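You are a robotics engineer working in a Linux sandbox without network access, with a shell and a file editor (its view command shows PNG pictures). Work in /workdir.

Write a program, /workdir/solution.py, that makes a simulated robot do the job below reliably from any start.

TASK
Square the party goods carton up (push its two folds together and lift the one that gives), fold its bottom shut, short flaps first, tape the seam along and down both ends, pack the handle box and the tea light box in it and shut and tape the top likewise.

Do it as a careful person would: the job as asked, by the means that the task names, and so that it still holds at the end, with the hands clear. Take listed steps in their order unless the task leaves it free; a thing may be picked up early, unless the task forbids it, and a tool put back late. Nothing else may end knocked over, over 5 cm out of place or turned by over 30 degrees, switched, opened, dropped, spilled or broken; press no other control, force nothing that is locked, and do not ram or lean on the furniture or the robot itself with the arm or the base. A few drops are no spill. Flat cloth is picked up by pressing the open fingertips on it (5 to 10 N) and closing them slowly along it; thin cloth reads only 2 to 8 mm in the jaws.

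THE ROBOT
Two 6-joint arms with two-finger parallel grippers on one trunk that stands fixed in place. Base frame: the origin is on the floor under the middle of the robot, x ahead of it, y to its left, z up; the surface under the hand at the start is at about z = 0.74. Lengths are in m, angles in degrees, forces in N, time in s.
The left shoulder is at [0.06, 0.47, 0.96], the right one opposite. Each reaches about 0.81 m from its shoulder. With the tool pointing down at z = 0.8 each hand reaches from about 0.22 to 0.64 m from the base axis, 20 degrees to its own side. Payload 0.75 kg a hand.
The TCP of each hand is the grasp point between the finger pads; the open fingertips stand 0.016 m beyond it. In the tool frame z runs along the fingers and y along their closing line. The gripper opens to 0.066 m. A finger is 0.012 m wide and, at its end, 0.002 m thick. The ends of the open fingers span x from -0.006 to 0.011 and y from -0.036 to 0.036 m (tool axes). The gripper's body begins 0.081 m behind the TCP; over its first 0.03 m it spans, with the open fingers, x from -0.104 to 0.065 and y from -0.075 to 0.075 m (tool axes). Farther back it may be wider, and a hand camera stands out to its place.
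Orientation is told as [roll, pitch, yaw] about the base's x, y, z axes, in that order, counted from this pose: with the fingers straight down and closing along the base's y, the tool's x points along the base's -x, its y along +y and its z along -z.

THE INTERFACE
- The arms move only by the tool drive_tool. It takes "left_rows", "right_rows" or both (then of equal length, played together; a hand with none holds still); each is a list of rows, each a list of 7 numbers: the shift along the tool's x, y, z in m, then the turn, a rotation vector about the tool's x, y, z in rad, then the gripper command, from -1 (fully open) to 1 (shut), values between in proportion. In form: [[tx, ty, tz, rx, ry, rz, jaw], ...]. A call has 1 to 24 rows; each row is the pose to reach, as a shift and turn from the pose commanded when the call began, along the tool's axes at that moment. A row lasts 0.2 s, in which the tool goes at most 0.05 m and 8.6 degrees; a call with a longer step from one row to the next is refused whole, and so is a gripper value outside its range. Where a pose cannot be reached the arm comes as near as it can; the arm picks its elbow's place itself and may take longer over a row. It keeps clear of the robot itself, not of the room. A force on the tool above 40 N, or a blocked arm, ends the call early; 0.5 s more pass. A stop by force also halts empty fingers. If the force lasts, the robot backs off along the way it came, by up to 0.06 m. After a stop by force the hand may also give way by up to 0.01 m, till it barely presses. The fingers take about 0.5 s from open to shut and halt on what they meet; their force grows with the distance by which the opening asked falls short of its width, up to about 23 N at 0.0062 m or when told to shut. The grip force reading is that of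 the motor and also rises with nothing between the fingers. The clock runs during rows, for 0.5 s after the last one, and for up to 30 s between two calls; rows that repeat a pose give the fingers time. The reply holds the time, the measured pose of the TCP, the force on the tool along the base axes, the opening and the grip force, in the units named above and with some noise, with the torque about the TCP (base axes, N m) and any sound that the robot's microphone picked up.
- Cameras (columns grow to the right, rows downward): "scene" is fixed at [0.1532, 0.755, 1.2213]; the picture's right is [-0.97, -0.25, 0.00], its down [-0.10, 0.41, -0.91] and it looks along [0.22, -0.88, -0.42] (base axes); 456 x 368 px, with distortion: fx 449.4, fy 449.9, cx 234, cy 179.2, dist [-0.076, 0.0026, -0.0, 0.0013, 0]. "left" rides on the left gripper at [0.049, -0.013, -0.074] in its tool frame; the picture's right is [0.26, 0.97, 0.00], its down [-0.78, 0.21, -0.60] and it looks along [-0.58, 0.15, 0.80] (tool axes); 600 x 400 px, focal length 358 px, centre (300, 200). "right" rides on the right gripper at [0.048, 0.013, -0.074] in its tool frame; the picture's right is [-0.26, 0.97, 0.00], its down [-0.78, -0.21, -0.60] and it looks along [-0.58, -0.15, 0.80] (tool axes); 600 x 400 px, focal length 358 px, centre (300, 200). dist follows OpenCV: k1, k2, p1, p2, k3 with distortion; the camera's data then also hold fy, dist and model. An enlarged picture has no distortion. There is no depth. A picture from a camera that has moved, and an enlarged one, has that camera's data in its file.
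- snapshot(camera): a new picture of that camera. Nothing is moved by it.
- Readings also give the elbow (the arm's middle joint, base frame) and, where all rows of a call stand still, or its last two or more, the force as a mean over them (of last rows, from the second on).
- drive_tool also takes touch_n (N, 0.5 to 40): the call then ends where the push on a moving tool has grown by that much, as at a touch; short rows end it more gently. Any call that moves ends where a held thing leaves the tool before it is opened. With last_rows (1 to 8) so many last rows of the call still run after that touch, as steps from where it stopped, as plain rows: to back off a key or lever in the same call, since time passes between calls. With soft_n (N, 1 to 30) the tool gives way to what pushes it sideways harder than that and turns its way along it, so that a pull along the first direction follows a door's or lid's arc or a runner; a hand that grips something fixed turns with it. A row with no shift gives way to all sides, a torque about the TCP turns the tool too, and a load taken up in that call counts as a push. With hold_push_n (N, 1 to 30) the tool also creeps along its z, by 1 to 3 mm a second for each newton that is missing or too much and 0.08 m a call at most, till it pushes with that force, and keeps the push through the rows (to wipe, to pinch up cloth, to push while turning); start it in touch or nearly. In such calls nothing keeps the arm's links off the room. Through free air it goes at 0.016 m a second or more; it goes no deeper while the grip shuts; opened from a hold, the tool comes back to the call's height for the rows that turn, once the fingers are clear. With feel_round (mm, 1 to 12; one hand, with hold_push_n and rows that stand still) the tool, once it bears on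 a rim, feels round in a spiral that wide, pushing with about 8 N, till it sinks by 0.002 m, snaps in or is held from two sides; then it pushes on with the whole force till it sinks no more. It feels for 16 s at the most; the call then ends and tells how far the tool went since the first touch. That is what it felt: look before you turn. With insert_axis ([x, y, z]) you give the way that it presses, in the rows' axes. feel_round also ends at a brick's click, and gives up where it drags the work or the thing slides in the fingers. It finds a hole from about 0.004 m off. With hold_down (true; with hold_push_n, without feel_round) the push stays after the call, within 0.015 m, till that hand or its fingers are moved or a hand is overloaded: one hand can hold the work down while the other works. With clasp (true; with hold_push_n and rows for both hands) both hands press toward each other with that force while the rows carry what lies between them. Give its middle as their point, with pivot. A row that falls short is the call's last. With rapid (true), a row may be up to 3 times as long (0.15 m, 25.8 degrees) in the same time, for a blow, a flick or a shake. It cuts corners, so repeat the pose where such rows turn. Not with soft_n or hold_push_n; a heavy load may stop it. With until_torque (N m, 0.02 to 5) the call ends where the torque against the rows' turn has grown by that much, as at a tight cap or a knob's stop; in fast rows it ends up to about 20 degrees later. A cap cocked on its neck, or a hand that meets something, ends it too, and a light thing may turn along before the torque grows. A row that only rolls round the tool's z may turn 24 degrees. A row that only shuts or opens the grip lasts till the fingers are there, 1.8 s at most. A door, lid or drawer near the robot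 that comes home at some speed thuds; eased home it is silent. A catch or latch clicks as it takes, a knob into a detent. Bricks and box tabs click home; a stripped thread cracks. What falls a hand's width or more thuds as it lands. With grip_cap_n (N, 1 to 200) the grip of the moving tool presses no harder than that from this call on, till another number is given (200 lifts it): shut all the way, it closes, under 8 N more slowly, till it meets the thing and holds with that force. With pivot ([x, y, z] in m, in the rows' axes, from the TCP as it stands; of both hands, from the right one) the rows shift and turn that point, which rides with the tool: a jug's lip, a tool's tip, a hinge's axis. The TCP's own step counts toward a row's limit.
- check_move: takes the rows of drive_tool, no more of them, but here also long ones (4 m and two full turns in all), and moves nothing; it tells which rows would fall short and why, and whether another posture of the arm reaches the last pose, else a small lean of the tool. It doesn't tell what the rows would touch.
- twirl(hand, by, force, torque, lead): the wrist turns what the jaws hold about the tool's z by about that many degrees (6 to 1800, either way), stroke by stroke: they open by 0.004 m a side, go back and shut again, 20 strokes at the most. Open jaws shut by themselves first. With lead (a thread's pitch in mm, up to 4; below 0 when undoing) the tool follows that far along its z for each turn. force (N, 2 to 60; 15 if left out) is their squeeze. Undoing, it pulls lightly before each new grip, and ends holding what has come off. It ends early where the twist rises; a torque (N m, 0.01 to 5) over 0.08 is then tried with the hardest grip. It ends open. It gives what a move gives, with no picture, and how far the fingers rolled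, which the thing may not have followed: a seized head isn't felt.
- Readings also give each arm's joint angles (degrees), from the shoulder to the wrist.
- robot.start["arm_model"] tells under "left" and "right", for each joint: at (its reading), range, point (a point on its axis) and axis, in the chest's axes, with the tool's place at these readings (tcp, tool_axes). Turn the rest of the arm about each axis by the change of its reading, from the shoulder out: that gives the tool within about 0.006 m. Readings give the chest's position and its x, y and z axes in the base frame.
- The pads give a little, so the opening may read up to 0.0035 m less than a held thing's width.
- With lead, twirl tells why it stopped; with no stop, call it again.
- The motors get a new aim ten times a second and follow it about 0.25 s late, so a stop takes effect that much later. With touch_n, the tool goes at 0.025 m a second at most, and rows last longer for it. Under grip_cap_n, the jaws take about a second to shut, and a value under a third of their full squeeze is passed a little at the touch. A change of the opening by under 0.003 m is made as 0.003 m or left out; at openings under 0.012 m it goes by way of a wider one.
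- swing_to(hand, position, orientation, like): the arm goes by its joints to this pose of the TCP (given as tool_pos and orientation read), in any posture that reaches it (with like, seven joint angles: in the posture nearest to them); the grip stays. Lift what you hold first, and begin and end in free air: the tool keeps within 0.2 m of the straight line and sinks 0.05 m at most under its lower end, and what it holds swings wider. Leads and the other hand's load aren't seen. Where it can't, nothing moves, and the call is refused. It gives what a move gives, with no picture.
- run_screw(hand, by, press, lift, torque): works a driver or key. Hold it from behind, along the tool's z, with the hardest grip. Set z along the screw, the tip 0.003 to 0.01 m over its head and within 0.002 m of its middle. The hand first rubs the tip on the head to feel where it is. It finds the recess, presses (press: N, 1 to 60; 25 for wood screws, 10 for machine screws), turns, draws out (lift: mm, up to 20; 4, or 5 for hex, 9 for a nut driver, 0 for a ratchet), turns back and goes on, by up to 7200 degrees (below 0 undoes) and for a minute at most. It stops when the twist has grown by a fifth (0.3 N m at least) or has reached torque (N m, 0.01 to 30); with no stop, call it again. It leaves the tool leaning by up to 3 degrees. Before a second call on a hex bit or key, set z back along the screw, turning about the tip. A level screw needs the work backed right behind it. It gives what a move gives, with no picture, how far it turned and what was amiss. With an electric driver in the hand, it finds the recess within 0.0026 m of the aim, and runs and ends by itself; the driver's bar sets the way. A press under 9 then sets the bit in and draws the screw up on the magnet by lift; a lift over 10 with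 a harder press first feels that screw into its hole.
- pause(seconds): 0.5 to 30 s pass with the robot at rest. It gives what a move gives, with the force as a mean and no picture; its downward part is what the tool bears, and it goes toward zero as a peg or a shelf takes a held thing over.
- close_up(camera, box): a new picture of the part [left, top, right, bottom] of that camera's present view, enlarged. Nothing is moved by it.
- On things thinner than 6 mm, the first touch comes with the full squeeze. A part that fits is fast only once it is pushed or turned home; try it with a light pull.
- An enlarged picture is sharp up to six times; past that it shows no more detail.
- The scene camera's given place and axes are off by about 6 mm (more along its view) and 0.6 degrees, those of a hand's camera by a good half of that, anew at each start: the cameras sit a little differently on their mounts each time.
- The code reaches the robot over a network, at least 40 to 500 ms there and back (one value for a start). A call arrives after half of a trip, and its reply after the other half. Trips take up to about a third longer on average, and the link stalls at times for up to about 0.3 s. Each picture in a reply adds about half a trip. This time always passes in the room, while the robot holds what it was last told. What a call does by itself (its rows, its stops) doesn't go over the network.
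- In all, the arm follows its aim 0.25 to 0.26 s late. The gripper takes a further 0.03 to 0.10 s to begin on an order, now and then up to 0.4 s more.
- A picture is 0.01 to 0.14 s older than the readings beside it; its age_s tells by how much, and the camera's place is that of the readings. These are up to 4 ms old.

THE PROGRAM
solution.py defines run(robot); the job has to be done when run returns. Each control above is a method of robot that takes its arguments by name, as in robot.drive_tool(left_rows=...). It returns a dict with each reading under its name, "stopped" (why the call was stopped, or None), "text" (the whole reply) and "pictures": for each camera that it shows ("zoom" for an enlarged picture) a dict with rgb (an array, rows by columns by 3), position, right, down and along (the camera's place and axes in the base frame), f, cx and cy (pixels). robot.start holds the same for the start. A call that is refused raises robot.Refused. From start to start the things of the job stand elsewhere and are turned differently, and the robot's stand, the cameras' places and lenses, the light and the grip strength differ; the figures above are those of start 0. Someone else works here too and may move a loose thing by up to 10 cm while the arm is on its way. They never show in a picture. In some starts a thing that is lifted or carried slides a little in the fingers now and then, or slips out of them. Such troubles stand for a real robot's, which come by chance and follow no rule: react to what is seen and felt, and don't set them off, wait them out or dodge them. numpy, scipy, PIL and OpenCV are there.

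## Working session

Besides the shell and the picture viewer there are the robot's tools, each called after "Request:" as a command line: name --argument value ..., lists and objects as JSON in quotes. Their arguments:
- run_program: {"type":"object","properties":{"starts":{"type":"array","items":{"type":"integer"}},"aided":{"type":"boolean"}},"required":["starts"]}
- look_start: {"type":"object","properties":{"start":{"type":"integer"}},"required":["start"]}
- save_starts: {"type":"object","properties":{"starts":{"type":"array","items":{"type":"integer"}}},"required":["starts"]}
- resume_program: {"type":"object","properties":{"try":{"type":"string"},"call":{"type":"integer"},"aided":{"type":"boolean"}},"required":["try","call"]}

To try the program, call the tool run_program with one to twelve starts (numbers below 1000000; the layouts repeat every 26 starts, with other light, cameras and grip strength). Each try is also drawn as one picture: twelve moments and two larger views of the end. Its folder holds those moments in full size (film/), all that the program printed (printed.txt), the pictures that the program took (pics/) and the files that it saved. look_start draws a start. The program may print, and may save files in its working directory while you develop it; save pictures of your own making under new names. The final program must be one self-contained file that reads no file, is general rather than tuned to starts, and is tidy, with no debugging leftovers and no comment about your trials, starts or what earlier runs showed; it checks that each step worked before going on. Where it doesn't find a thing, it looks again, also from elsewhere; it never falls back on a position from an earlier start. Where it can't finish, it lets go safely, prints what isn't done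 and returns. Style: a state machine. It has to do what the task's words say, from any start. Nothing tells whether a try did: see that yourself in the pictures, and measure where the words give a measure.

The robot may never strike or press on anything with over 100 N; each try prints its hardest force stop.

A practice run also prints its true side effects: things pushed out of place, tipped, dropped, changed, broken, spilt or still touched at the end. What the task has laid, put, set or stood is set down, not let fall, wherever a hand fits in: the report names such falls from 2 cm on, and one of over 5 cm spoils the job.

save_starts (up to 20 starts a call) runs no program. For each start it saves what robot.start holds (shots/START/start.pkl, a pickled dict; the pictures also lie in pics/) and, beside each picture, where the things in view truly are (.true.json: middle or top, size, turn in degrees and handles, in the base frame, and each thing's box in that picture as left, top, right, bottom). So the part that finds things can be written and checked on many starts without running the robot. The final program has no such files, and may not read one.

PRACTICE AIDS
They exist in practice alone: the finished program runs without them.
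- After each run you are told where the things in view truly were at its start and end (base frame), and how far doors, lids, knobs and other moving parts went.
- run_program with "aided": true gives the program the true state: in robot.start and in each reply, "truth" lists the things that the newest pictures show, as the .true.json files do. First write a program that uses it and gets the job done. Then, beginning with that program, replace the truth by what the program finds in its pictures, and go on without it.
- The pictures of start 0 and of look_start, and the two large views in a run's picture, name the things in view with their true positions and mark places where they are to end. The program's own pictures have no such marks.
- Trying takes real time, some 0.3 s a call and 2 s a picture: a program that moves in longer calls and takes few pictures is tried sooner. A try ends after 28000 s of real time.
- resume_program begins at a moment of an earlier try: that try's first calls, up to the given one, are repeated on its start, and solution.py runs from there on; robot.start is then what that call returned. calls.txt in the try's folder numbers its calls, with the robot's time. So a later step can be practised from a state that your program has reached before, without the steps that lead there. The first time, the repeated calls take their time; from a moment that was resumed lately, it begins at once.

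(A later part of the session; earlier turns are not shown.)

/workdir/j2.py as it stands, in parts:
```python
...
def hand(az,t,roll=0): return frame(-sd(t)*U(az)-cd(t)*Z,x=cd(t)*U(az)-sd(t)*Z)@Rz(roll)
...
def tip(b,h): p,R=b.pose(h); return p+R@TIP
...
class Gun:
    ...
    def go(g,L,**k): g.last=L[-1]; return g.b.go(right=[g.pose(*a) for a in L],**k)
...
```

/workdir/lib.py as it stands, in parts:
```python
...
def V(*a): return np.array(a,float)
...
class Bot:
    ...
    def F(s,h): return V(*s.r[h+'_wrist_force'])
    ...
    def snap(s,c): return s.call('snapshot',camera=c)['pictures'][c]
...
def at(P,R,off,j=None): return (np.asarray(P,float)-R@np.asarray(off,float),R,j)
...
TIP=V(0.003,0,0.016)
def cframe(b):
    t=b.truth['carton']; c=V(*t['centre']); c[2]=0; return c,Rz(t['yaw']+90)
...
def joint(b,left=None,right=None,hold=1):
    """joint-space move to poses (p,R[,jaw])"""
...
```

```bash
cd /workdir && cut -c1-170 runs/021_start7/printed.txt | head -24; cut -c1-170 runs/022_start7/printed.txt | head -3; cut -c1-170 runs/024_start7/printed.txt; for n in 028 029 030; do echo "=== $n"; cat runs/${n}_*/solution.py | tail -n +4 | cut -c1-200; done
```

```text
[3] down  l[  1 140 738] F[-2  3  4] r[   0 -307  739] F[-4 -1  4] 
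[7] set  l[  0 129 739] F[-3  4  4] r[   1 -295  747] F[ 1  0 -6] 
[8] touch  l[  5 122 738] F[-6 13  8] r[   3 -290  747] F[ 4 -7  0] 
[9] sq  l[ 14 119 738] F[-10  26  17] r[   7 -291  747] F[  5 -19   0] 
[10] lift  l[ 15 119 738] F[-9 23 16] r[   7 -289  770] F[  5 -16  -5]     C [0.398, -0.023, 0.742] -91.0 0 bbf=0 btf=0 bw=170 fbf=0 ftf=0 lbf=0 ltf=0 lw=10
[12] 50  l[ 24 122 738] F[-7 12  5] r[  11 -233  866] F[ 1 -4 -2]     C [0.404, -0.022, 0.742] -93.0 0 bbf=0 btf=0 bw=132 fbf=0 ftf=0 lbf=0 ltf=0 lw=48 rbf=-0
[14] tilt  l[ 29 121 741] F[1 4 3] r[   9 -230  868] F[ 0 -4 -1]     C [0.414, -0.021, 0.743] -95.0 1 bbf=0 btf=0 bw=131 fbf=0 ftf=0 lbf=0 ltf=0 lw=49 rbf=-0
[16] 90  l[ 24 117 741] F[1 2 1] r[   8 -121  913] F[-4 -7  2]     C [0.405, -0.026, 0.744] -97.0 1 bbf=0 btf=0 bw=89 fbf=0 ftf=0 lbf=0 ltf=0 lw=91 rbf=-0 rtf=-0
[18] back 80  l[ 23 117 741] F[0 1 1] r[   7 -149  911] F[5 3 1]     C [0.405, -0.026, 0.744] -96.0 1 bbf=0 btf=0 bw=98 fbf=0 ftf=0 lbf=0 ltf=0 lw=82 rbf=-0 rtf=-0
[20] back 70  l[ 22 117 740] F[0 1 1] r[   8 -180  902] F[6 1 0]     C [0.407, -0.026, 0.743] -95.0 1 bbf=0 btf=0 bw=109 fbf=0 ftf=0 lbf=0 ltf=0 lw=71 rbf=-0 rtf=-0
[22] back 60  l[ 22 116 741] F[0 2 1] r[   7 -206  889] F[ 6  1 -1]     C [0.407, -0.027, 0.743] -95.0 1 bbf=0 btf=0 bw=119 fbf=0 ftf=0 lbf=0 ltf=0 lw=61 rbf=-0
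[24] back 50  l[ 20 115 741] F[0 2 2] r[   6 -230  876] F[5 1 0]     C [0.407, -0.028, 0.743] -95.0 1 bbf=0 btf=0 bw=128 fbf=0 ftf=0 lbf=0 ltf=0 lw=52 rbf=-0
[26] 115  l[ 28 123 740] F[2 7 0] r[ 19 -62 895] F[ -6 -13   1]     C [0.417, -0.083, 0.77] -92.0 4 bbf=0 btf=0 bw=45 fbf=0 ftf=0 lbf=0 ltf=0 lw=135 rbf=-0 rtf=-0 rw=135
[28] back 105  l[ 19 114 740] F[0 1 1] r[  9 -76 904] F[ 6  4 -1]     C [0.409, -0.065, 0.744] -93.0 1 bbf=0 btf=0 bw=65 fbf=0 ftf=0 lbf=0 ltf=0 lw=115 rbf=-0 rtf=0 rw=11
[30] back 95  l[ 19 114 740] F[0 0 1] r[   7 -103  912] F[7 5 0]     C [0.408, -0.065, 0.742] -93.0 0 bbf=0 btf=0 bw=76 fbf=0 ftf=0 lbf=0 ltf=0 lw=104 rbf=-0 rtf=0
[32] back 85  l[ 18 114 740] F[1 1 1] r[   6 -129  916] F[4 5 3]     C [0.408, -0.065, 0.742] -93.0 0 bbf=0 btf=0 bw=85 fbf=0 ftf=0 lbf=0 ltf=0 lw=95 rbf=-0 rtf=0
[34] back 75  l[ 18 113 740] F[0 1 0] r[   5 -157  916] F[4 2 8]     C [0.408, -0.065, 0.742] -93.0 0 bbf=0 btf=0 bw=94 fbf=0 ftf=0 lbf=0 ltf=0 lw=86 rbf=-0 rtf=0
[36] back 65  l[ 18 113 740] F[0 1 1] r[  11 -190  908] F[ 2  0 10]     C [0.415, -0.06, 0.742] -92.0 0 bbf=0 btf=0 bw=107 fbf=0 ftf=0 lbf=0 ltf=0 lw=73 rbf=-0 rtf=0
[38] back 55  l[ 18 113 740] F[0 0 1] r[  10 -219  892] F[-1 -1  5]     C [0.416, -0.051, 0.742] -92.0 0 bbf=0 btf=0 bw=121 fbf=0 ftf=0 lbf=0 ltf=0 lw=59 rbf=-0
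[34] 0  l[405  89 740] F[0 0 1] r[ 393 -154  916] F[4 4 3]     C [0.408, -0.065, 0.742] -93.0 0 bbf=0 btf=0 bw=85 fbf=0 ftf=0 lbf=0 ltf=0 lw=95 rbf=-0 rtf=0
[36] off  l[402 137 832] F[ 6 -4 -5] r[ 393 -260  971] F[8 2 0]     C [0.408, -0.065, 0.742] -93.0 0 bbf=0 btf=0 bw=106 fbf=0 ftf=0 lbf=0 ltf=0 lw=74 rbf=-0
73.5
[39] above  l[ -5 198 935] F[-6  1  2] r[  -3 -204  937] F[-5  0  3] 
[40] down  l[ -1 188 839] F[-5  2  5] r[  -1 -194  843] F[-4 -1  5]     C [0.408, -0.065, 0.742] -93.0 0 bbf=0 btf=0 bw=106 fbf=0 lbf=0 ltf=0 lw=74 rbf=-0 rtf=0 rw=74
[42] touch  l[ -4 124 841] F[-6  3  5] r[   1 -131  842] F[-4 -2  3]     C [0.408, -0.065, 0.742] -93.0 0 bbf=0 btf=0 bw=95 fbf=0 lbf=0 ltf=0 lw=85 rbf=-0 rtf=0 rw=85
[44] sq  l[ 27 119 841] F[-7 20  7] r[  23 -119  842] F[ -5 -17   5]     C [0.434, -0.06, 0.742] -95.0 0 bbf=0 btf=0 bw=92 fbf=0 lbf=0 ltf=0 lw=88 rbf=-0 rtf=0 rw=88
[46] up  l[ 34 119 924] F[ 9 11 -7] r[  25 -119  930] F[  6 -14  -6]     C [0.436, -0.062, 0.828] -96.0 1 bbf=0 btf=0 bw=92 fbf=0 lbf=0 ltf=0 lw=88 rbf=-0 rtf=0 rw=88
[48] half  l[445  53 924] F[ 6 12 -4] r[ 424 -183  931] F[  1 -13  -2]     C [0.364, -0.053, 0.868] -97.0 44 bbf=0 btf=0 bw=91 fbf=0 ftf=0 lbf=0 ltf=0 lw=89 rbf=-0 rtf=0 
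[50] rolled  l[442  45 918] F[10 12 -8] r[ 413 -191  934] F[ -7 -14   3]     C [0.332, -0.074, 0.945] -100.0 88 bbf=0 btf=0 bw=76 fbf=0 ftf=0 lbf=0 ltf=0 lw=104 rbf=-0 rt
[52] set  l[440  45 880] F[-4 19  4] r[ 412 -192  882] F[ -7 -16   4]     C [0.333, -0.077, 0.9] -99.0 89 bbf=0 btf=0 bw=76 fbf=0 ftf=0 lbf=0 ltf=0 lw=104 rbf=-0 rtf=0 rw
[54] open  l[400  97 875] F[ 6 -4 -7] r[ 402 -262  882] F[ 1  2 -1]     C [0.308, -0.075, 0.886] -92.0 90 bbf=0 btf=-0 bw=93 fbf=0 ftf=1 lbf=0 ltf=0 lw=87 rbf=-0 rtf=0 rw
[56] away  l[ 397  136 1026] F[ 1  0 -3] r[ 398 -304 1031] F[ 1  2 -5]     C [0.308, -0.075, 0.886] -92.0 90 bbf=0 btf=-0 bw=93 fbf=0 ftf=1 lbf=0 ltf=0 lw=87 rbf=-0 rtf=0
=== 028
    b=Bot(robot,False); restore(b,'/workdir/runs/026_start7/state.pkl')
    b.call('pause',seconds=0.5)
    c,Rc=sframe(b); zt=0.9465
    T=Tips(b,(c,Rc),{'left':frame((0,-sd(35),-cd(35)),y=(-1,0,0)),'right':frame((0,sd(35),-cd(35)),y=(1,0,0))})
    T.mv((0,.15,1.06),(0,-.15,1.06))
    T.RT={'left':Rz(25)@frame((0,-sd(45),-cd(45)),y=(-1,0,0)),'right':Rz(10)@frame((0,sd(45),-cd(45)),y=(1,0,0))}
    def P(s,a,r=0.062): return V(s*(0.085-r*sd(a)+0.004*cd(a)),-s*0.01,zt+0.0035+r*cd(a)+0.004*sd(a))
    T.mv(P(-1,0)+V(-.03,0,0.05),P(1,0)+V(.03,0,0.05))
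    T.mv(P(-1,0)+V(-.03,0,0.0),P(1,0)+V(.03,0,0.0)); T.rep('start')
    a0=0
    for top,r in ((45,0.062),(80,0.055),(95,0.05),(110,0.05),(130,0.05)):
        T.mv(*[[P(s,a,r) for a in range(a0,top+1,10)]+[P(s,top,r)] for s in (-1,1)],step=0.015,hold=1); T.rep(top); a0=top
    zz(b,c+V(0,0,zt),0.2)
    T.mv(*[[P(s,90,0.05),P(s,60,0.055),P(s,30,0.07),P(s,30,0.07)+V(0,-s*.15,0.08)] for s in (-1,1)],step=0.02,hold=1); T.rep('  back')
    zz(b,c+V(0,0,zt),0.2)
    dump(b)
=== 029
    b=Bot(robot,False); restore(b,'/workdir/runs/026_start7/state.pkl')
    b.call('pause',seconds=0.5)
    c,Rc=sframe(b); zt=0.9465
    T=Tips(b,(c,Rc),{'left':frame((0,-sd(35),-cd(35)),y=(-1,0,0)),'right':frame((0,sd(35),-cd(35)),y=(1,0,0))})
    T.mv((0,.15,1.06),(0,-.15,1.06))
    T.RT={'left':frame((0,-sd(35),-cd(35)),y=(-1,0,0))@Rz(90),'right':frame((0,sd(35),-cd(35)),y=(1,0,0))@Rz(-90)}
    T.mv((0,.17,1.08),(0,-.17,1.08)); print(b.q('left'),b.q('right'))
    T.RT={'left':Rz(20)@frame((0,-sd(50),-cd(50)),y=(1,0,0)),'right':Rz(10)@frame((0,sd(50),-cd(50)),y=(-1,0,0))}
    T.mv((0,.17,1.08),(0,-.17,1.08)); print(b.q('left'),b.q('right'))
    def P(s,a,r=0.062): return V(s*(0.085-r*sd(a)+0.004*cd(a)),-s*0.01,zt+0.0035+r*cd(a)+0.004*sd(a))
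    T.mv(P(-1,0)+V(-.03,0,0.05),P(1,0)+V(.03,0,0.05))
    T.mv(P(-1,0)+V(-.03,0,0.0),P(1,0)+V(.03,0,0.0)); T.rep('start')
    a0=0
    for top,r in ((45,0.062),(80,0.055),(95,0.05),(110,0.05),(130,0.05)):
        T.mv(*[[P(s,a,r) for a in range(a0,top+1,10)]+[P(s,top,r)] for s in (-1,1)],step=0.015,hold=1); T.rep(top); a0=top
    zz(b,c+V(0,0,zt),0.2)
    T.mv(*[[P(s,90,0.05),P(s,60,0.055),P(s,30,0.07),P(s,30,0.07)+V(0,-s*.15,0.08)] for s in (-1,1)],step=0.02,hold=1); T.rep('  back')
    zz(b,c+V(0,0,zt),0.2)
    dump(b)
=== 030
    b=Bot(robot,False); restore(b,'/workdir/runs/026_start7/state.pkl')
    b.call('pause',seconds=0.5)
    c,Rc=sframe(b); zt=0.9465
    T=Tips(b,(c,Rc),{'left':frame((0,-sd(35),-cd(35)),y=(-1,0,0)),'right':frame((0,sd(35),-cd(35)),y=(1,0,0))})
    def P(s,a,r=0.055): return V(0,s*(0.12-r*sd(a)+0.002*cd(a)),zt+r*cd(a)+0.002*sd(a))
    def both(L,**k): T.mv(*[[P(s,*a) for a in L] for s in (1,-1)],**k)
    both([(a,) for a in range(30,136,15)],step=0.015,hold=1); T.rep(135)
    b.call('pause',seconds=20); T.rep('dwell')
    both([(a,) for a in range(120,30,-15)],step=0.015,hold=1); T.rep('back')
    T.RT={'left':frame((0,-sd(5),-cd(5)),y=(-1,0,0)),'right':frame((0,sd(5),-cd(5)),y=(1,0,0))}
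    both([(45,0.045)]); both([(a,0.04) for a in range(60,136,15)],step=0.015,hold=1); T.rep(135)
    for a in (150,165,175):
        both([(a,0.04)],step=0.005,hold=1); T.rep(a)
    both([(a,0.04) for a in range(165,30,-15)],step=0.015,hold=1); T.rep('back')
    dump(b)
```

```bash
cd /workdir && cut -c1-190 runs/030_start7/printed.txt; for n in 031 032; do echo "=== $n"; cat runs/${n}_*/solution.py | tail -n +6 | cut -c1-200;  cut -c1-190 runs/${n}_start7/printed.txt; done
```

```text
[80] 135  l[ -7  71 917] F[ 5 -8  9] r[  0 -77 920] F[ 2  3 11]     C [0.308, -0.079, 0.886] -92.0 90 bbf=-2 btf=0 bw=92 fbf=-1 ftf=1 lbf=122 ltf=-0 lw=88 rbf=123 rtf=0 rw=88
[82] dwell  l[ -8  71 917] F[ 3 -6  6] r[ -1 -77 920] F[ 1  3 10]     C [0.307, -0.078, 0.886] -92.0 90 bbf=-1 btf=0 bw=92 fbf=-1 ftf=1 lbf=122 ltf=-0 lw=88 rbf=123 rtf=0 rw=88
[84] back  l[ -3  82 971] F[ 2 -3 -4] r[  0 -89 977] F[ 2  2 -5]     C [0.307, -0.078, 0.886] -92.0 90 bbf=-1 btf=0 bw=92 fbf=-1 ftf=1 lbf=73 ltf=-0 lw=88 rbf=74 rtf=0 rw=88
[87] 135  l[ -9  85 912] F[ 11 -17   4] r[  0 -90 928] F[1 4 6]     C [0.306, -0.079, 0.886] -92.0 90 bbf=-1 btf=-0 bw=92 fbf=-1 ftf=2 lbf=138 ltf=-0 lw=88 rbf=130 rtf=0 rw=88
[89] 150  l[-11  90 905] F[ 10 -17   3] r[ -4 -93 918] F[2 7 5]     C [0.306, -0.079, 0.886] -92.0 90 bbf=-1 btf=-0 bw=92 fbf=-1 ftf=2 lbf=149 ltf=-0 lw=88 rbf=147 rtf=0 rw=88
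[91] 165  l[-15  93 903] F[ 10 -21   3] r[ -6 -95 914] F[ 4 13  8]     C [0.304, -0.078, 0.886] -91.0 90 bbf=-1 btf=-1 bw=92 fbf=-1 ftf=3 lbf=152 ltf=-0 lw=88 rbf=154 rtf=0 rw=88
[93] 175  l[-22  93 903] F[ 10 -23   4] r[ -8 -95 914] F[ 6 18  7]     C [0.299, -0.079, 0.886] -91.0 90 bbf=-1 btf=-2 bw=93 fbf=-1 ftf=5 lbf=152 ltf=-0 lw=87 rbf=154 rtf=0 rw=87
[95] back  l[ -1  91 961] F[ 12 -16   3] r[ -1 -97 966] F[ 1  2 -4]     C [0.303, -0.082, 0.886] -92.0 90 bbf=-1 btf=-0 bw=92 fbf=-1 ftf=1 lbf=98 ltf=-0 lw=88 rbf=98 rtf=0 rw=88
=== 031
    c,Rc=sframe(b); zt=0.9465
    T=Tips(b,(c,Rc),{'left':frame((0,-sd(35),-cd(35)),y=(-1,0,0)),'right':frame((0,sd(35),-cd(35)),y=(1,0,0))})
    T.mv((0,.11,0.99),(0,-.11,0.99))
    T.mv((0,.15,1.06),(0,-.15,1.06))
    T.RT={'left':frame((0,-sd(35),-cd(35)),y=(-1,0,0))@Rz(90),'right':frame((0,sd(35),-cd(35)),y=(1,0,0))@Rz(-90)}
    T.mv((0,.17,1.08),(0,-.17,1.08))
    T.RT={'left':Rz(20)@frame((0,-sd(50),-cd(50)),y=(1,0,0)),'right':Rz(10)@frame((0,sd(50),-cd(50)),y=(-1,0,0))}
    T.mv((0,.17,1.08),(0,-.17,1.08))
    def P(s,a,r=0.062): return V(s*(0.085-r*sd(a)+0.004*cd(a)),-s*0.01,zt+0.0035+r*cd(a)+0.004*sd(a))
    T.mv(P(-1,0)+V(-.03,0,0.05),P(1,0)+V(.03,0,0.05))
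    T.mv(P(-1,0)+V(-.03,0,0.0),P(1,0)+V(.03,0,0.0)); T.rep('start')
    a0=0
    for top,r in ((45,0.062),(80,0.055),(95,0.05),(110,0.05),(125,0.05)):
        T.mv(*[[P(s,a,r) for a in range(a0,top+1,10)]+[P(s,top,r)] for s in (-1,1)],step=0.015,hold=1); T.rep(top); a0=top
        if b.r['stopped']: break
    zz(b,c+V(0,0,zt),0.2)
    T.mv(*[[P(s,90,0.05),P(s,60,0.055),P(s,30,0.07),P(s,30,0.07)+V(0,-s*.15,0.08)] for s in (-1,1)],step=0.02,hold=1); T.rep('  back')
    zz(b,c+V(0,0,zt),0.2)
    dump(b)
[103] start  l[-124    7 1016] F[ 1 -1  4] r[ 120  -17 1013] F[2 1 3]     C [0.303, -0.082, 0.886] -92.0 90 bbf=-1 btf=-0 bw=92 fbf=-1 ftf=1 lbf=98 ltf=-0 lw=88 rbf=98 rtf=0 rw=88
[105] 45  l[ -69    1 1001] F[-10   9   4] r[ 67 -32 996] F[15  3  5]     C [0.304, -0.083, 0.886] -101.0 90 bbf=19 btf=-0 bw=88 fbf=23 ftf=3 lbf=90 ltf=-0 lw=92 rbf=90 rtf=0 rw=92
[107] 80  l[-57  -5 978] F[-6  0  9] r[ 52 -29 973] F[ 8 -2  9]     C [0.305, -0.083, 0.886] -101.0 90 bbf=54 btf=-0 bw=88 fbf=53 ftf=3 lbf=90 ltf=-0 lw=92 rbf=90 rtf=0 rw=92
[109] 95  l[-54  -5 969] F[-1 -6 10] r[ 51 -25 966] F[ 4 -2 12]     C [0.302, -0.083, 0.886] -101.0 90 bbf=61 btf=-2 bw=88 fbf=67 ftf=5 lbf=90 ltf=-0 lw=92 rbf=90 rtf=0 rw=92
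[111] 110  l[-38   7 950] F[ 0 -1  9] r[ 53 -23 956] F[ 3 -1 12]     C [0.277, -0.078, 0.883] -101.0 89 bbf=43 btf=-2 bw=88 fbf=90 lbf=90 ltf=-0 lw=92 rbf=90 rtf=0 rw=92
[113] 125  l[-40   4 950] F[ 4 -4 14] r[ 53 -18 947] F[-1 -6 17]     C [0.275, -0.077, 0.882] -101.0 89 bbf=44 btf=-2 bw=88 fbf=90 lbf=90 ltf=0 lw=92 rbf=90 rtf=0 rw=92
[116]   back  l[ -55  158 1086] F[ 6 -6  1] r[  54 -167 1082] F[ 3  2 -2]     C [0.269, -0.064, 0.886] -105.0 90 bbf=31 btf=-0 bw=89 fbf=50 ftf=6 lbf=90 ltf=0 lw=91 rbf=90 rtf=0 rw=91
=== 032
    c,Rc=sframe(b); zt=0.9465
    T=Tips(b,(c,Rc),{'left':Rz(20)@frame((0,-sd(50),-cd(50)),y=(1,0,0)),'right':Rz(15)@frame((0,sd(50),-cd(50)),y=(-1,0,0))})
    def P(s,a,r=0.062): return V(s*(0.085-r*sd(a)+0.004*cd(a)),-s*0.02,zt+0.0035+r*cd(a)+0.004*sd(a))
    T.mv(P(-1,40)+V(0,0,0.03),P(1,10)+V(0.02,0,0.05))
    T.mv([P(-1,a,0.05) for a in (45,60,75,90,102)],step=0.015,hold=1); T.rep('front')
    T.mv(None,[P(1,a,0.06) for a in (10,25,40,55,70,85,100)],step=0.015,hold=1); T.rep('back')
    T.mv(None,[P(1,60),P(1,30,0.07),P(1,30,0.07)+V(0,-0.2,0.05)],step=0.02)
    T.mv([P(-1,60),P(-1,30,0.07),V(0,0.07,1.05)],step=0.02); T.rep('off')
    T.c,T.Rc=c,Rc=sframe(b)
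    T.RT['left']=frame((0,-sd(45),-cd(45)),y=(1,0,0)); T.j=-1
    T.mv((0,0.07,1.04),hold=2); e=V(0,0.07,1.04)-T.tip('left'); e[2]=0
    T.mv(V(0,0.07,0.94)+e,step=0.015,hold=1); T.rep('hold')
    zz(b,c+V(0,0,zt),0.2)
    take_gun(b); b.snap('right'); print(roller(b),b.q('right'),b.r['right_width'])
    dump(b)
[121] front  l[-40  16 950] F[ 0 -1  4] r[ 100  -28 1064] F[-2 -2  0]     C [0.322, -0.064, 0.886] -109.0 90 bbf=31 btf=2 bw=92 fbf=50 ftf=5 lbf=90 ltf=0 lw=88 rbf=90 rtf=0 rw=88
[123] back  l[-39  17 949] F[ 1 -1  4] r[ 35 -22 971] F[ -2 -10  23]     C [0.323, -0.064, 0.886] -109.0 90 bbf=66 btf=2 bw=92 fbf=50 ftf=5 lbf=90 ltf=0 lw=88 rbf=90 rtf=0 rw=88
[126] off  l[  -3   72 1041] F[-5  2 -3] r[  56 -224 1060] F[5 2 0]     C [0.323, -0.064, 0.886] -109.0 90 bbf=35 btf=1 bw=92 fbf=48 ftf=5 lbf=90 ltf=0 lw=88 rbf=90 rtf=0 rw=88
[129] hold  l[  0  69 949] F[ 5 -2  9] r[  19 -228 1060] F[5 2 0]     C [0.367, -0.074, 0.886] -114.0 90 bbf=36 btf=4 bw=92 fbf=53 ftf=3 lbf=90 ltf=0 lw=88 rbf=90 rtf=0 rw=88
(array([ 0.3705, -0.5842,  0.8206]), array([ 0.0469, -0.0254,  0.2419])) [-14.9   2.7  86.3   0.4  91.5 -11.3] 0.0218
```

```bash
cd /workdir && cut -c1-170 runs/020_start14/printed.txt; sed -n 4,30p runs/033_start7/solution.py | cut -c1-200 | head -20; cut -c1-190 runs/033_start7/printed.txt | head
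```

```text
[39] down  r[   3 -147  904] F[ 1 -1  4]     C [0.473, -0.145, 0.742] -75.0 0 bbf=0 btf=-0 bw=117 fbf=0 ftf=1 lbf=0 ltf=0 lw=63 rw=63
[41] drag  r[ -80 -143  892] F[ 9 -1  0]     C [0.457, -0.122, 0.742] -77.0 0 bbf=0 btf=-0 bw=126 fbf=0 ftf=1 lbf=0 ltf=0 lw=54 rw=54
[43] 145  r[-80  46 836] F[-6 -4  2]     C [0.448, -0.019, 0.742] -85.0 0 bbf=0 btf=-0 bw=150 fbf=0 ftf=1 lbf=0 ltf=0 lw=30 rw=30
[45] back  r[-79 -88 904] F[ 8  1 -2]     C [0.448, -0.019, 0.742] -85.0 0 bbf=0 btf=-0 bw=142 fbf=0 ftf=1 lbf=0 ltf=0 lw=38 rw=38
[47] off  r[-83 -88 939] F[ 3  1 -4]     C [0.448, -0.019, 0.742] -85.0 0 bbf=0 btf=-0 bw=142 fbf=0 ftf=1 lbf=0 ltf=0 lw=38 rw=38
[51] 155  r[  7 213 818] F[-11  -9   4]     C [0.434, -0.01, 0.742] -78.0 0 bbf=0 btf=-0 bw=143 fbf=0 ftf=1 lbf=0 ltf=0 lw=37 rw=37
[53] back  r[  5  57 896] F[13  5 -1]     C [0.434, -0.01, 0.742] -78.0 0 bbf=0 btf=-0 bw=143 fbf=0 ftf=1 lbf=0 ltf=0 lw=37 rw=37
[55] off  r[  4  58 932] F[ 3  2 -4]     C [0.434, -0.01, 0.742] -78.0 0 bbf=0 btf=-0 bw=143 fbf=0 ftf=1 lbf=0 ltf=0 lw=37 rw=37
Traceback (most recent call last):
  File "solution.py", line 15, in run
    b.go(right=[P(t,-0.012) for t in range(80,top+1,5)],step=0.015,hold=1); rep(b,top,['right'],fr=fr)
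    ~~~~^^^^^^^^^^^^^^^^^^^^^^^^^^^^^^^^^^^^^^^^^^^^^^^^^^^^^^^^^^^^^^^^^^
  File "/workdir/lib.py", line 99, in go
    if q2 is None or margin(q2)<0: raise RuntimeError(f'unreachable {tag} {h} row {k} p={p} z={R[:,2]} q={q2}')
                                   ^^^^^^^^^^^^^^^^^^^^^^^^^^^^^^^^^^^^^^^^^^^^^^^^^^^^^^^^^^^^^^^^^^^^^^^^^^^^
RuntimeError: unreachable  right row 24 p=[0.4174 0.0565 0.8094] z=[-0.0626  0.2511 -0.9659] q=[ 52.1654  70.8755  18.9962  11.8923  80.9225 -52.7687]
    b=Bot(robot,False); restore(b,'/workdir/runs/031_start7/state.pkl')
    b.call('pause',seconds=0.5)
    c,Rc=sframe(b); zt=0.9465
    T=Tips(b,(c,Rc),{'left':frame((0,-sd(28),-cd(28)),y=(1,0,0)),'right':frame((0,sd(25),-cd(25)),y=(-1,0,0))})
    def P(s,a,r=0.062): return V(s*(0.085-r*sd(a)+0.004*cd(a)),-s*0.08,zt+0.0035+r*cd(a)+0.004*sd(a))
    T.mv(P(-1,40)+V(0,0,0.04),P(1,10)+V(0.02,0,0.05))
    T.mv(P(-1,42),P(1,18),step=0.02,hold=1); T.rep('at')
    T.mv([P(-1,a) for a in (50,55,60)],[P(1,a) for a in (30,45,60)],step=0.015,hold=1); T.rep('60')
    T.mv(*[[P(s,a) for a in (70,80,90,98)] for s in (-1,1)],step=0.015,hold=1); T.rep('90')
    T.mv(*[[P(s,a) for a in (80,65,50,35)]+[P(s,35)+V(0,0,0.03)] for s in (-1,1)],step=0.015,hold=1); T.rep('off')
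    T.mv(None,(0,-0.3,1.05))
    T.c,T.Rc=c,Rc=sframe(b); T.j=-1
    T.mv((0,0.08,1.03),hold=2); e=V(0,0.08,1.03)-T.tip('left'); e[2]=0
    T.mv(V(0,0.08,0.94)+e,step=0.015,hold=1); T.rep('hold')
    zz(b,c+V(0,0,zt),0.2)
    take_gun(b); b.snap('right'); print(roller(b),b.q('right'),b.r['right_width'])
    dump(b)
[121] at  l[ -50   80 1005] F[ 1 -1  3] r[  73  -86 1004] F[7 7 1]     C [0.269, -0.064, 0.886] -105.0 90 bbf=31 btf=-0 bw=89 fbf=50 ftf=6 lbf=90 ltf=0 lw=91 rbf=90 rtf=0 rw=91
[123] 60  l[-41  80 985] F[-8  5 -1] r[ 39 -85 981] F[7 6 2]     C [0.259, -0.049, 0.886] -113.0 90 bbf=36 btf=-0 bw=90 fbf=53 ftf=6 lbf=90 ltf=0 lw=90 rbf=90 rtf=0 rw=90
[125] 90  l[-26  78 954] F[-1  1  7] r[ 34 -87 953] F[ 3 -1  7]     C [0.254, -0.033, 0.886] -123.0 90 bbf=33 btf=-0 bw=88 fbf=84 ftf=6 lbf=90 ltf=0 lw=92 rbf=90 rtf=0 rw=92
[127] off  l[ -54   81 1019] F[ 1  0 -5] r[  54  -85 1028] F[-2 -1 -3]     C [0.253, -0.031, 0.886] -124.0 90 bbf=31 btf=0 bw=89 fbf=50 ftf=6 lbf=90 ltf=0 lw=91 rbf=90 rtf=0 rw=91
[131] hold  l[  2  79 946] F[12 -2 11] r[ 127 -281 1049] F[3 3 1]     C [0.269, -0.024, 0.886] -126.0 90 bbf=24 btf=1 bw=92 fbf=90 ftf=6 lbf=90 ltf=0 lw=88 rbf=90 rtf=0 rw=88
(array([ 0.3716, -0.5818,  0.8214]), array([ 0.045 , -0.0246,  0.2397])) [-14.9   2.7  86.6   0.6  91.4 -11.4] 0.0218
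```

```bash
cd /workdir && cat > solution.py <<'E'
import sys; sys.path.insert(0,'/workdir')
from j2 import *
def run(robot):
    b=Bot(robot,False)
    def cen():
        b.snap('scene'); c,Rc=cframe(b); return c+Rc@V(0,-0.085,0),b.truth['carton']['yaw']
    for tilt,j,ov,d in ((5,1,0.015,V(-0.04,0,0)),(5,-1,0.025,V(-0.04,0,0)),(30,-1,0.025,V(0,0.03,0)),(30,1,0.025,V(0,-0.04,0)),(45,-1,0.025,V(0.04,0,0)),(15,1,0.04,V(-0.04,0,0))):
        c,y=cen(); R=hand(215,tilt)
        joint(b,right=at(c+Z*0.85,R,TIP,j)); b.go(right=at(c+Z*0.77,R,TIP)); b.go(right=at(c+Z*(0.753-ov),R,TIP),step=0.01,hold=1)
        t0=tip(b,'right'); F=b.F('right'); c0,_=cen()
        b.go(right=at(c+d+Z*(0.753-ov),R,TIP),step=0.01,hold=1); t1=tip(b,'right'); c1,y1=cen()
        print(tilt,j,ov,'tip',np.round((t1-t0)*1e3),'carton',np.round((c1-c0)*1e3),y1-y,'z',round(t1[2],4),F,b.F('right'))
        b.go(right=at(c+d+Z*0.8,R,TIP))
E
python3 dry.py shots/10
```

```text
dry: margin {'left': 999, 'right': 8.32387223317042} {'left': array([56., 37., 50.,  0., 94., 56.]), 'right': array([ 20.,  20., 116.,   8.,  30., -21.])}
```

Request:
run_program --starts '[10]' --aided true

```text
start 10: the program ran to its end; ended at 48 s after 48 calls; force stops 6, the hardest at 47 N; side effects: none; picture: runs/053_start10/film.png
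truly, at the start (base frame, m): party goods carton middle [0.489, -0.229, 0.742], turned -90.0 degrees; handle box middle [0.34, 0.103, 0.759], turned 109.0 degrees; party goods carton inside top [0.434, -0.229, 0.828], turned -90.0 degrees; tea light box middle [0.475, 0.004, 0.758], turned 88.0 degrees; party goods carton back bottom flap middle [0.385, -0.399, 0.752], turned to 0.0 degrees (shut 90.0, open 0.0); party goods carton right bottom flap middle [0.389, -0.434, 0.745], turned to -0.0 degrees (shut 90.0, open 0.0); party goods carton back wall middle [0.489, -0.399, 0.752], turned to 178.0 degrees (shut 90.0, open 0.0); party goods carton front bottom flap middle [0.385, -0.229, 0.742], turned to 0.0 degrees (shut 90.0, open 0.0); party goods carton left bottom flap middle [0.389, -0.194, 0.749], turned to 0.0 degrees (shut 90.0, open 0.0); party goods carton left wall middle [0.489, -0.194, 0.749], turned to 2.0 degrees (shut 90.0, open 0.0); party goods carton back top flap middle [0.592, -0.399, 0.752], turned to 0.0 degrees (shut 90.0, open 0.0); party goods carton front top flap middle [0.593, -0.229, 0.742], turned to 0.0 degrees (shut 90.0, open 0.0); party goods carton left top flap middle [0.589, -0.194, 0.749], turned to 0.0 degrees (shut 90.0, open 0.0); blue tape gun middle [0.454, -0.651, 0.769], turned 10.0 degrees
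truly, at the end (base frame, m): party goods carton middle [0.471, -0.242, 0.742], turned -99.0 degrees; handle box middle [0.34, 0.103, 0.759], turned 109.0 degrees; party goods carton inside top [0.417, -0.233, 0.828], turned -99.0 degrees; tea light box middle [0.475, 0.004, 0.758], turned 88.0 degrees; party goods carton back wall middle [0.445, -0.41, 0.752], turned to 178.0 degrees (shut 90.0, open 0.0); party goods carton back bottom flap middle [0.342, -0.394, 0.752], turned to 0.0 degrees (shut 90.0, open 0.0); party goods carton front bottom flap middle [0.368, -0.226, 0.742], turned to 0.1 degrees (shut 90.0, open 0.0); party goods carton right bottom flap middle [0.341, -0.429, 0.745], turned to 0.0 degrees (shut 90.0, open 0.0); party goods carton left wall middle [0.476, -0.207, 0.749], turned to 2.0 degrees (shut 90.0, open 0.0); party goods carton left bottom flap middle [0.378, -0.192, 0.749], turned to 0.0 degrees (shut 90.0, open 0.0); party goods carton back top flap middle [0.548, -0.426, 0.751], turned to 0.4 degrees (shut 90.0, open 0.0); party goods carton front top flap middle [0.574, -0.258, 0.742], turned to 0.1 degrees (shut 90.0, open 0.0); party goods carton left top flap middle [0.575, -0.222, 0.749], turned to 0.0 degrees (shut 90.0, open 0.0); blue tape gun middle [0.454, -0.651, 0.769], turned 10.0 degrees; carton leaflet middle [0.814, -0.285, 0.873], turned -90.0 degrees
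truly, parts that move: party goods carton back bottom flap turns from 90 (shut) to 0 (open) degrees: 0 at the start, 0 to 0 on the way, 0 at the end; party goods carton right bottom flap turns from 90 (shut) to 0 (open) degrees: -0 at the start, -0 to -0 on the way, 0 at the end; party goods carton back wall turns from 90 (shut) to 0 (open) degrees: 178 at the start, 178 to 178 on the way, 178 at the end; party goods carton front bottom flap turns from 90 (shut) to 0 (open) degrees: 0 at the start, 0 to 0.1 on the way, 0.1 at the end; party goods carton left bottom flap turns from 90 (shut) to 0 (open) degrees: 0 at the start, 0 to 0 on the way, 0 at the end; party goods carton left wall turns from 90 (shut) to 0 (open) degrees: 2 at the start, 2 to 2 on the way, 2 at the end; party goods carton back top flap turns from 90 (shut) to 0 (open) degrees: 0 at the start, 0 to 0.4 on the way, 0.4 at the end; party goods carton front top flap turns from 90 (shut) to 0 (open) degrees: 0 at the start, 0 to 0.1 on the way, 0.1 at the end
 now the measured one
5 -1 0.025 tip [-17.  -2.  -0.] carton [-18.  -3.   0.] -2.0 z 0.7539 [-2.7  0.1  3.5] [14.1  2.5 23.2]
   WARN jump  right 1 [ 18.1707  12.032  131.9339  49.776   10.9292 -63.937 ] [  18.1707   19.4347  132.4665   95.6356    8.3641 -110.3748]
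[20] STOP r p(437 -315 771) dp(13 5 28) F(1 -1 1) T(0.1 -0.2 0.1) w65.8 q(18 24 132 131 12 -149) stopped in row 6 (right hand): the force on the tool passed its limit at 40
      stopped in row 6 (right hand): the force on the tool passed its limit at 40 N (the readings are from after the stop); the commanded pose is now the measured one
[22] STOP r p(448 -302 771) dp(23 -12 28) F(-1 0 4) T(-0.3 0.1 -0.1) w65.8 q(21 25 129 146 10 -158) stopped in row 5 (right hand): the force on the tool passed its limit at 40
      stopped in row 5 (right hand): the force on the tool passed its limit at 40 N (the readings are from after the stop); the commanded pose is now the measured one
30 -1 0.025 tip [11. 13. -0.] carton [10. 12.  0.] -2.0 z 0.7562 [ 1.  -1.3  0.9] [-0.8  0.2  3.8]
   WARN jump  right 1 [  22.1183   19.9298  129.8813  105.1941    5.8398 -116.1807] [ 23.4743  15.1209 129.8506  46.1695   7.9604 -55.9075]
[28] STOP r p(458 -295 772) dp(13 7 28) F(2 -1 -0) T(0.2 -0.0 0.1) w0.0 q(20 26 126 123 10 -137) stopped in row 6 (right hand): the force on the tool passed its limit at 40
      stopped in row 6 (right hand): the force on the tool passed its limit at 40 N (the readings are from after the stop); the commanded pose is now the measured one
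30 1 0.025 tip [ -0. -13.  -1.] carton [  0. -12.   0.] 0.0 z 0.7557 [ 1.8 -0.7 -0.2] [ 0.  12.2 22. ]
45 -1 0.025 tip [39.  1. -0.] carton [0. 0. 0.] 1.0 z 0.7567 [-4.  -0.6 32.2] [-5.7 -0.5 26.6]
[44] STOP r p(464 -328 771) dp(12 4 42) F(2 1 -0) T(0.1 -0.2 -0.1) w0.2 q(17 27 116 13 20 -29) stopped in row 6 (right hand): the force on the tool passed its limit at 44
      stopped in row 6 (right hand): the force on the tool passed its limit at 44 N (the readings are from after the stop); the commanded pose is now the measured one
[46] STOP r p(459 -329 771) dp(48 3 42) F(-5 -1 6) T(0.0 -0.1 -0.1) w0.2 q(18 25 122 19 11 -35) stopped in row 8 (right hand): the force on the tool passed its limit at 47
      stopped in row 8 (right hand): the force on the tool passed its limit at 47 N (the readings are from after the stop); the commanded pose is now the measured one
15 1 0.04 tip [-3. -0.  1.] carton [-3.  0.  0.] -1.0 z 0.7554 [ 2.1  1.1 -0.4] [-5.1 -0.7  5.8]
```

```bash
cd /workdir && for n in 034 035; do echo "=== $n"; cat runs/${n}_*/solution.py | tail -n +4 | cut -c1-200 | head -16;  cut -c1-160 runs/${n}_start7/printed.txt | head -8; done; grep -n "steer" runs/04*/solution.py | cut -c1-200
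```

```text
=== 034
    b=Bot(robot,False); b.n=128
    b.call('pause',seconds=0.5); b.cmd={h:b.pose(h) for h in SH}; b.snap('scene')
    if 'carton back wall' not in b.truth: restore(b,'/workdir/runs/033_start7/state.pkl')
    c,Rc=sframe(b); zt=0.9465
    T=Tips(b,(c,Rc),{'left':frame((sd(43),0,-cd(43)),y=(0,1,0)),'right':frame((-sd(40),0,-cd(40)),y=(0,-1,0))})
    def P(s,a,r=0.058): return V(s*(0.085-r*sd(a)+0.004*cd(a)),0,zt+0.0035+r*cd(a)+0.004*sd(a))
    T.mv((-0.1,0.02,1.05),(0.09,-0.03,1.04))
    T.mv(P(-1,35),P(1,12),step=0.02,hold=1); T.rep('at')
    T.mv([P(-1,a) for a in (50,55,60)],[P(1,a) for a in (30,45,60)],step=0.015,hold=1); T.rep('60')
    T.mv(*[[P(s,a) for a in (70,80,90,98)] for s in (-1,1)],step=0.015,hold=1); T.rep('90')
    T.mv(*[[P(s,a) for a in (80,65,50,35)]+[P(s,35)+V(0,0,0.03)] for s in (-1,1)],step=0.015,hold=1); T.rep('off')
    T.RT['right']=Rz(30)@R0; T.mv(None,(0.1,-0.25,1.05))
    T.c,T.Rc=c,Rc=sframe(b); T.j=-1
    T.RT['left']=frame((0,-sd(25),-cd(25)),y=(1,0,0))
    T.mv((0,0.07,1.03),hold=2); e=V(0,0.07,1.03)-T.tip('left'); e[2]=0
    T.mv(V(0,0.07,0.94)+e,step=0.015,hold=1); T.rep('hold')
[132] at  l[ -60    1 1012] F[-6  5 -1] r[  79   -2 1012] F[ -3 -10  -2]     C [0.253, -0.031, 0.886] -124.0 90 bbf=31 btf=0 bw=89 fbf=50 ftf=6 lbf=90 lw=91 rbf
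[134] 60  l[-41  -1 996] F[-7  6 -1] r[ 45   1 982] F[ 6 12  3]     C [0.253, -0.03, 0.886] -124.0 90 bbf=45 btf=0 bw=89 fbf=50 ftf=6 lbf=90 lw=91 rbf=90
[136] 90  l[-26  -3 971] F[ 1 -1  7] r[ 32   1 955] F[3 2 8]     C [0.253, -0.031, 0.886] -124.0 90 bbf=81 bw=89 fbf=76 ftf=5 lbf=90 lw=91 rbf=90
[138] off  l[ -55   -1 1029] F[ 0  0 -5] r[  55    0 1033] F[ -4 -11  -4]     C [0.252, -0.03, 0.886] -124.0 90 bbf=41 btf=-0 bw=90 fbf=50 ftf=6 lbf=89 lw=90 rb
Traceback (most recent call last):
=== 035
    b=Bot(robot,False); restore(b,'/workdir/runs/033_start7/state.pkl'); b.n=140
    b.call('pause',seconds=0.5); b.cmd={h:b.pose(h) for h in SH}; b.snap('scene')
    c,Rc=sframe(b); zt=0.9465
    T=Tips(b,(c,Rc),{'left':frame((0,-sd(42),-cd(42)),y=(1,0,0))},-1)
    T.mv((0.003,0.08,1.022),hold=2); e=V(0.003,0.08,1.022)-T.tip('left'); e[2]=0
    T.mv(V(0.003,0.08,1.0)+e,step=0.015,hold=1); T.rep('on')
    T.mv(V(0.003,0.08,0.938)+e,step=0.015,hold=1); T.rep('hold')
    zz(b,c+V(0,0,zt),0.2)
    take_gun(b); b.snap('right'); print(roller(b),b.q('right'),b.r['right_width'])
    dump(b)
[144] on  l[   4   81 1005] F[12 -2  2]     C [0.252, -0.03, 0.886] -124.0 90 bbf=41 btf=-0 bw=90 fbf=50 ftf=6 lbf=89 lw=90 rbf=90
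[146] hold  l[  7  78 961] F[ 5  0 10]     C [0.253, -0.031, 0.886] -124.0 90 bbf=71 btf=1 bw=90 fbf=76 ftf=5 lbf=89 lw=90 rbf=90
(array([ 0.3809, -0.5809,  0.8189]), array([ 0.0354, -0.0239,  0.2447])) [-14.5   3.1  85.6   0.5  92.3 -11.1] 0.0218
runs/043_start7/solution.py:7:    steer(b,c,psi-90,V(0.38,-0.12,0),75,0.0885,0.90)
runs/046_start7/solution.py:7:    steer(b,c,psi-90,V(0.38,-0.12,0),75,0.0885,0.90)
```

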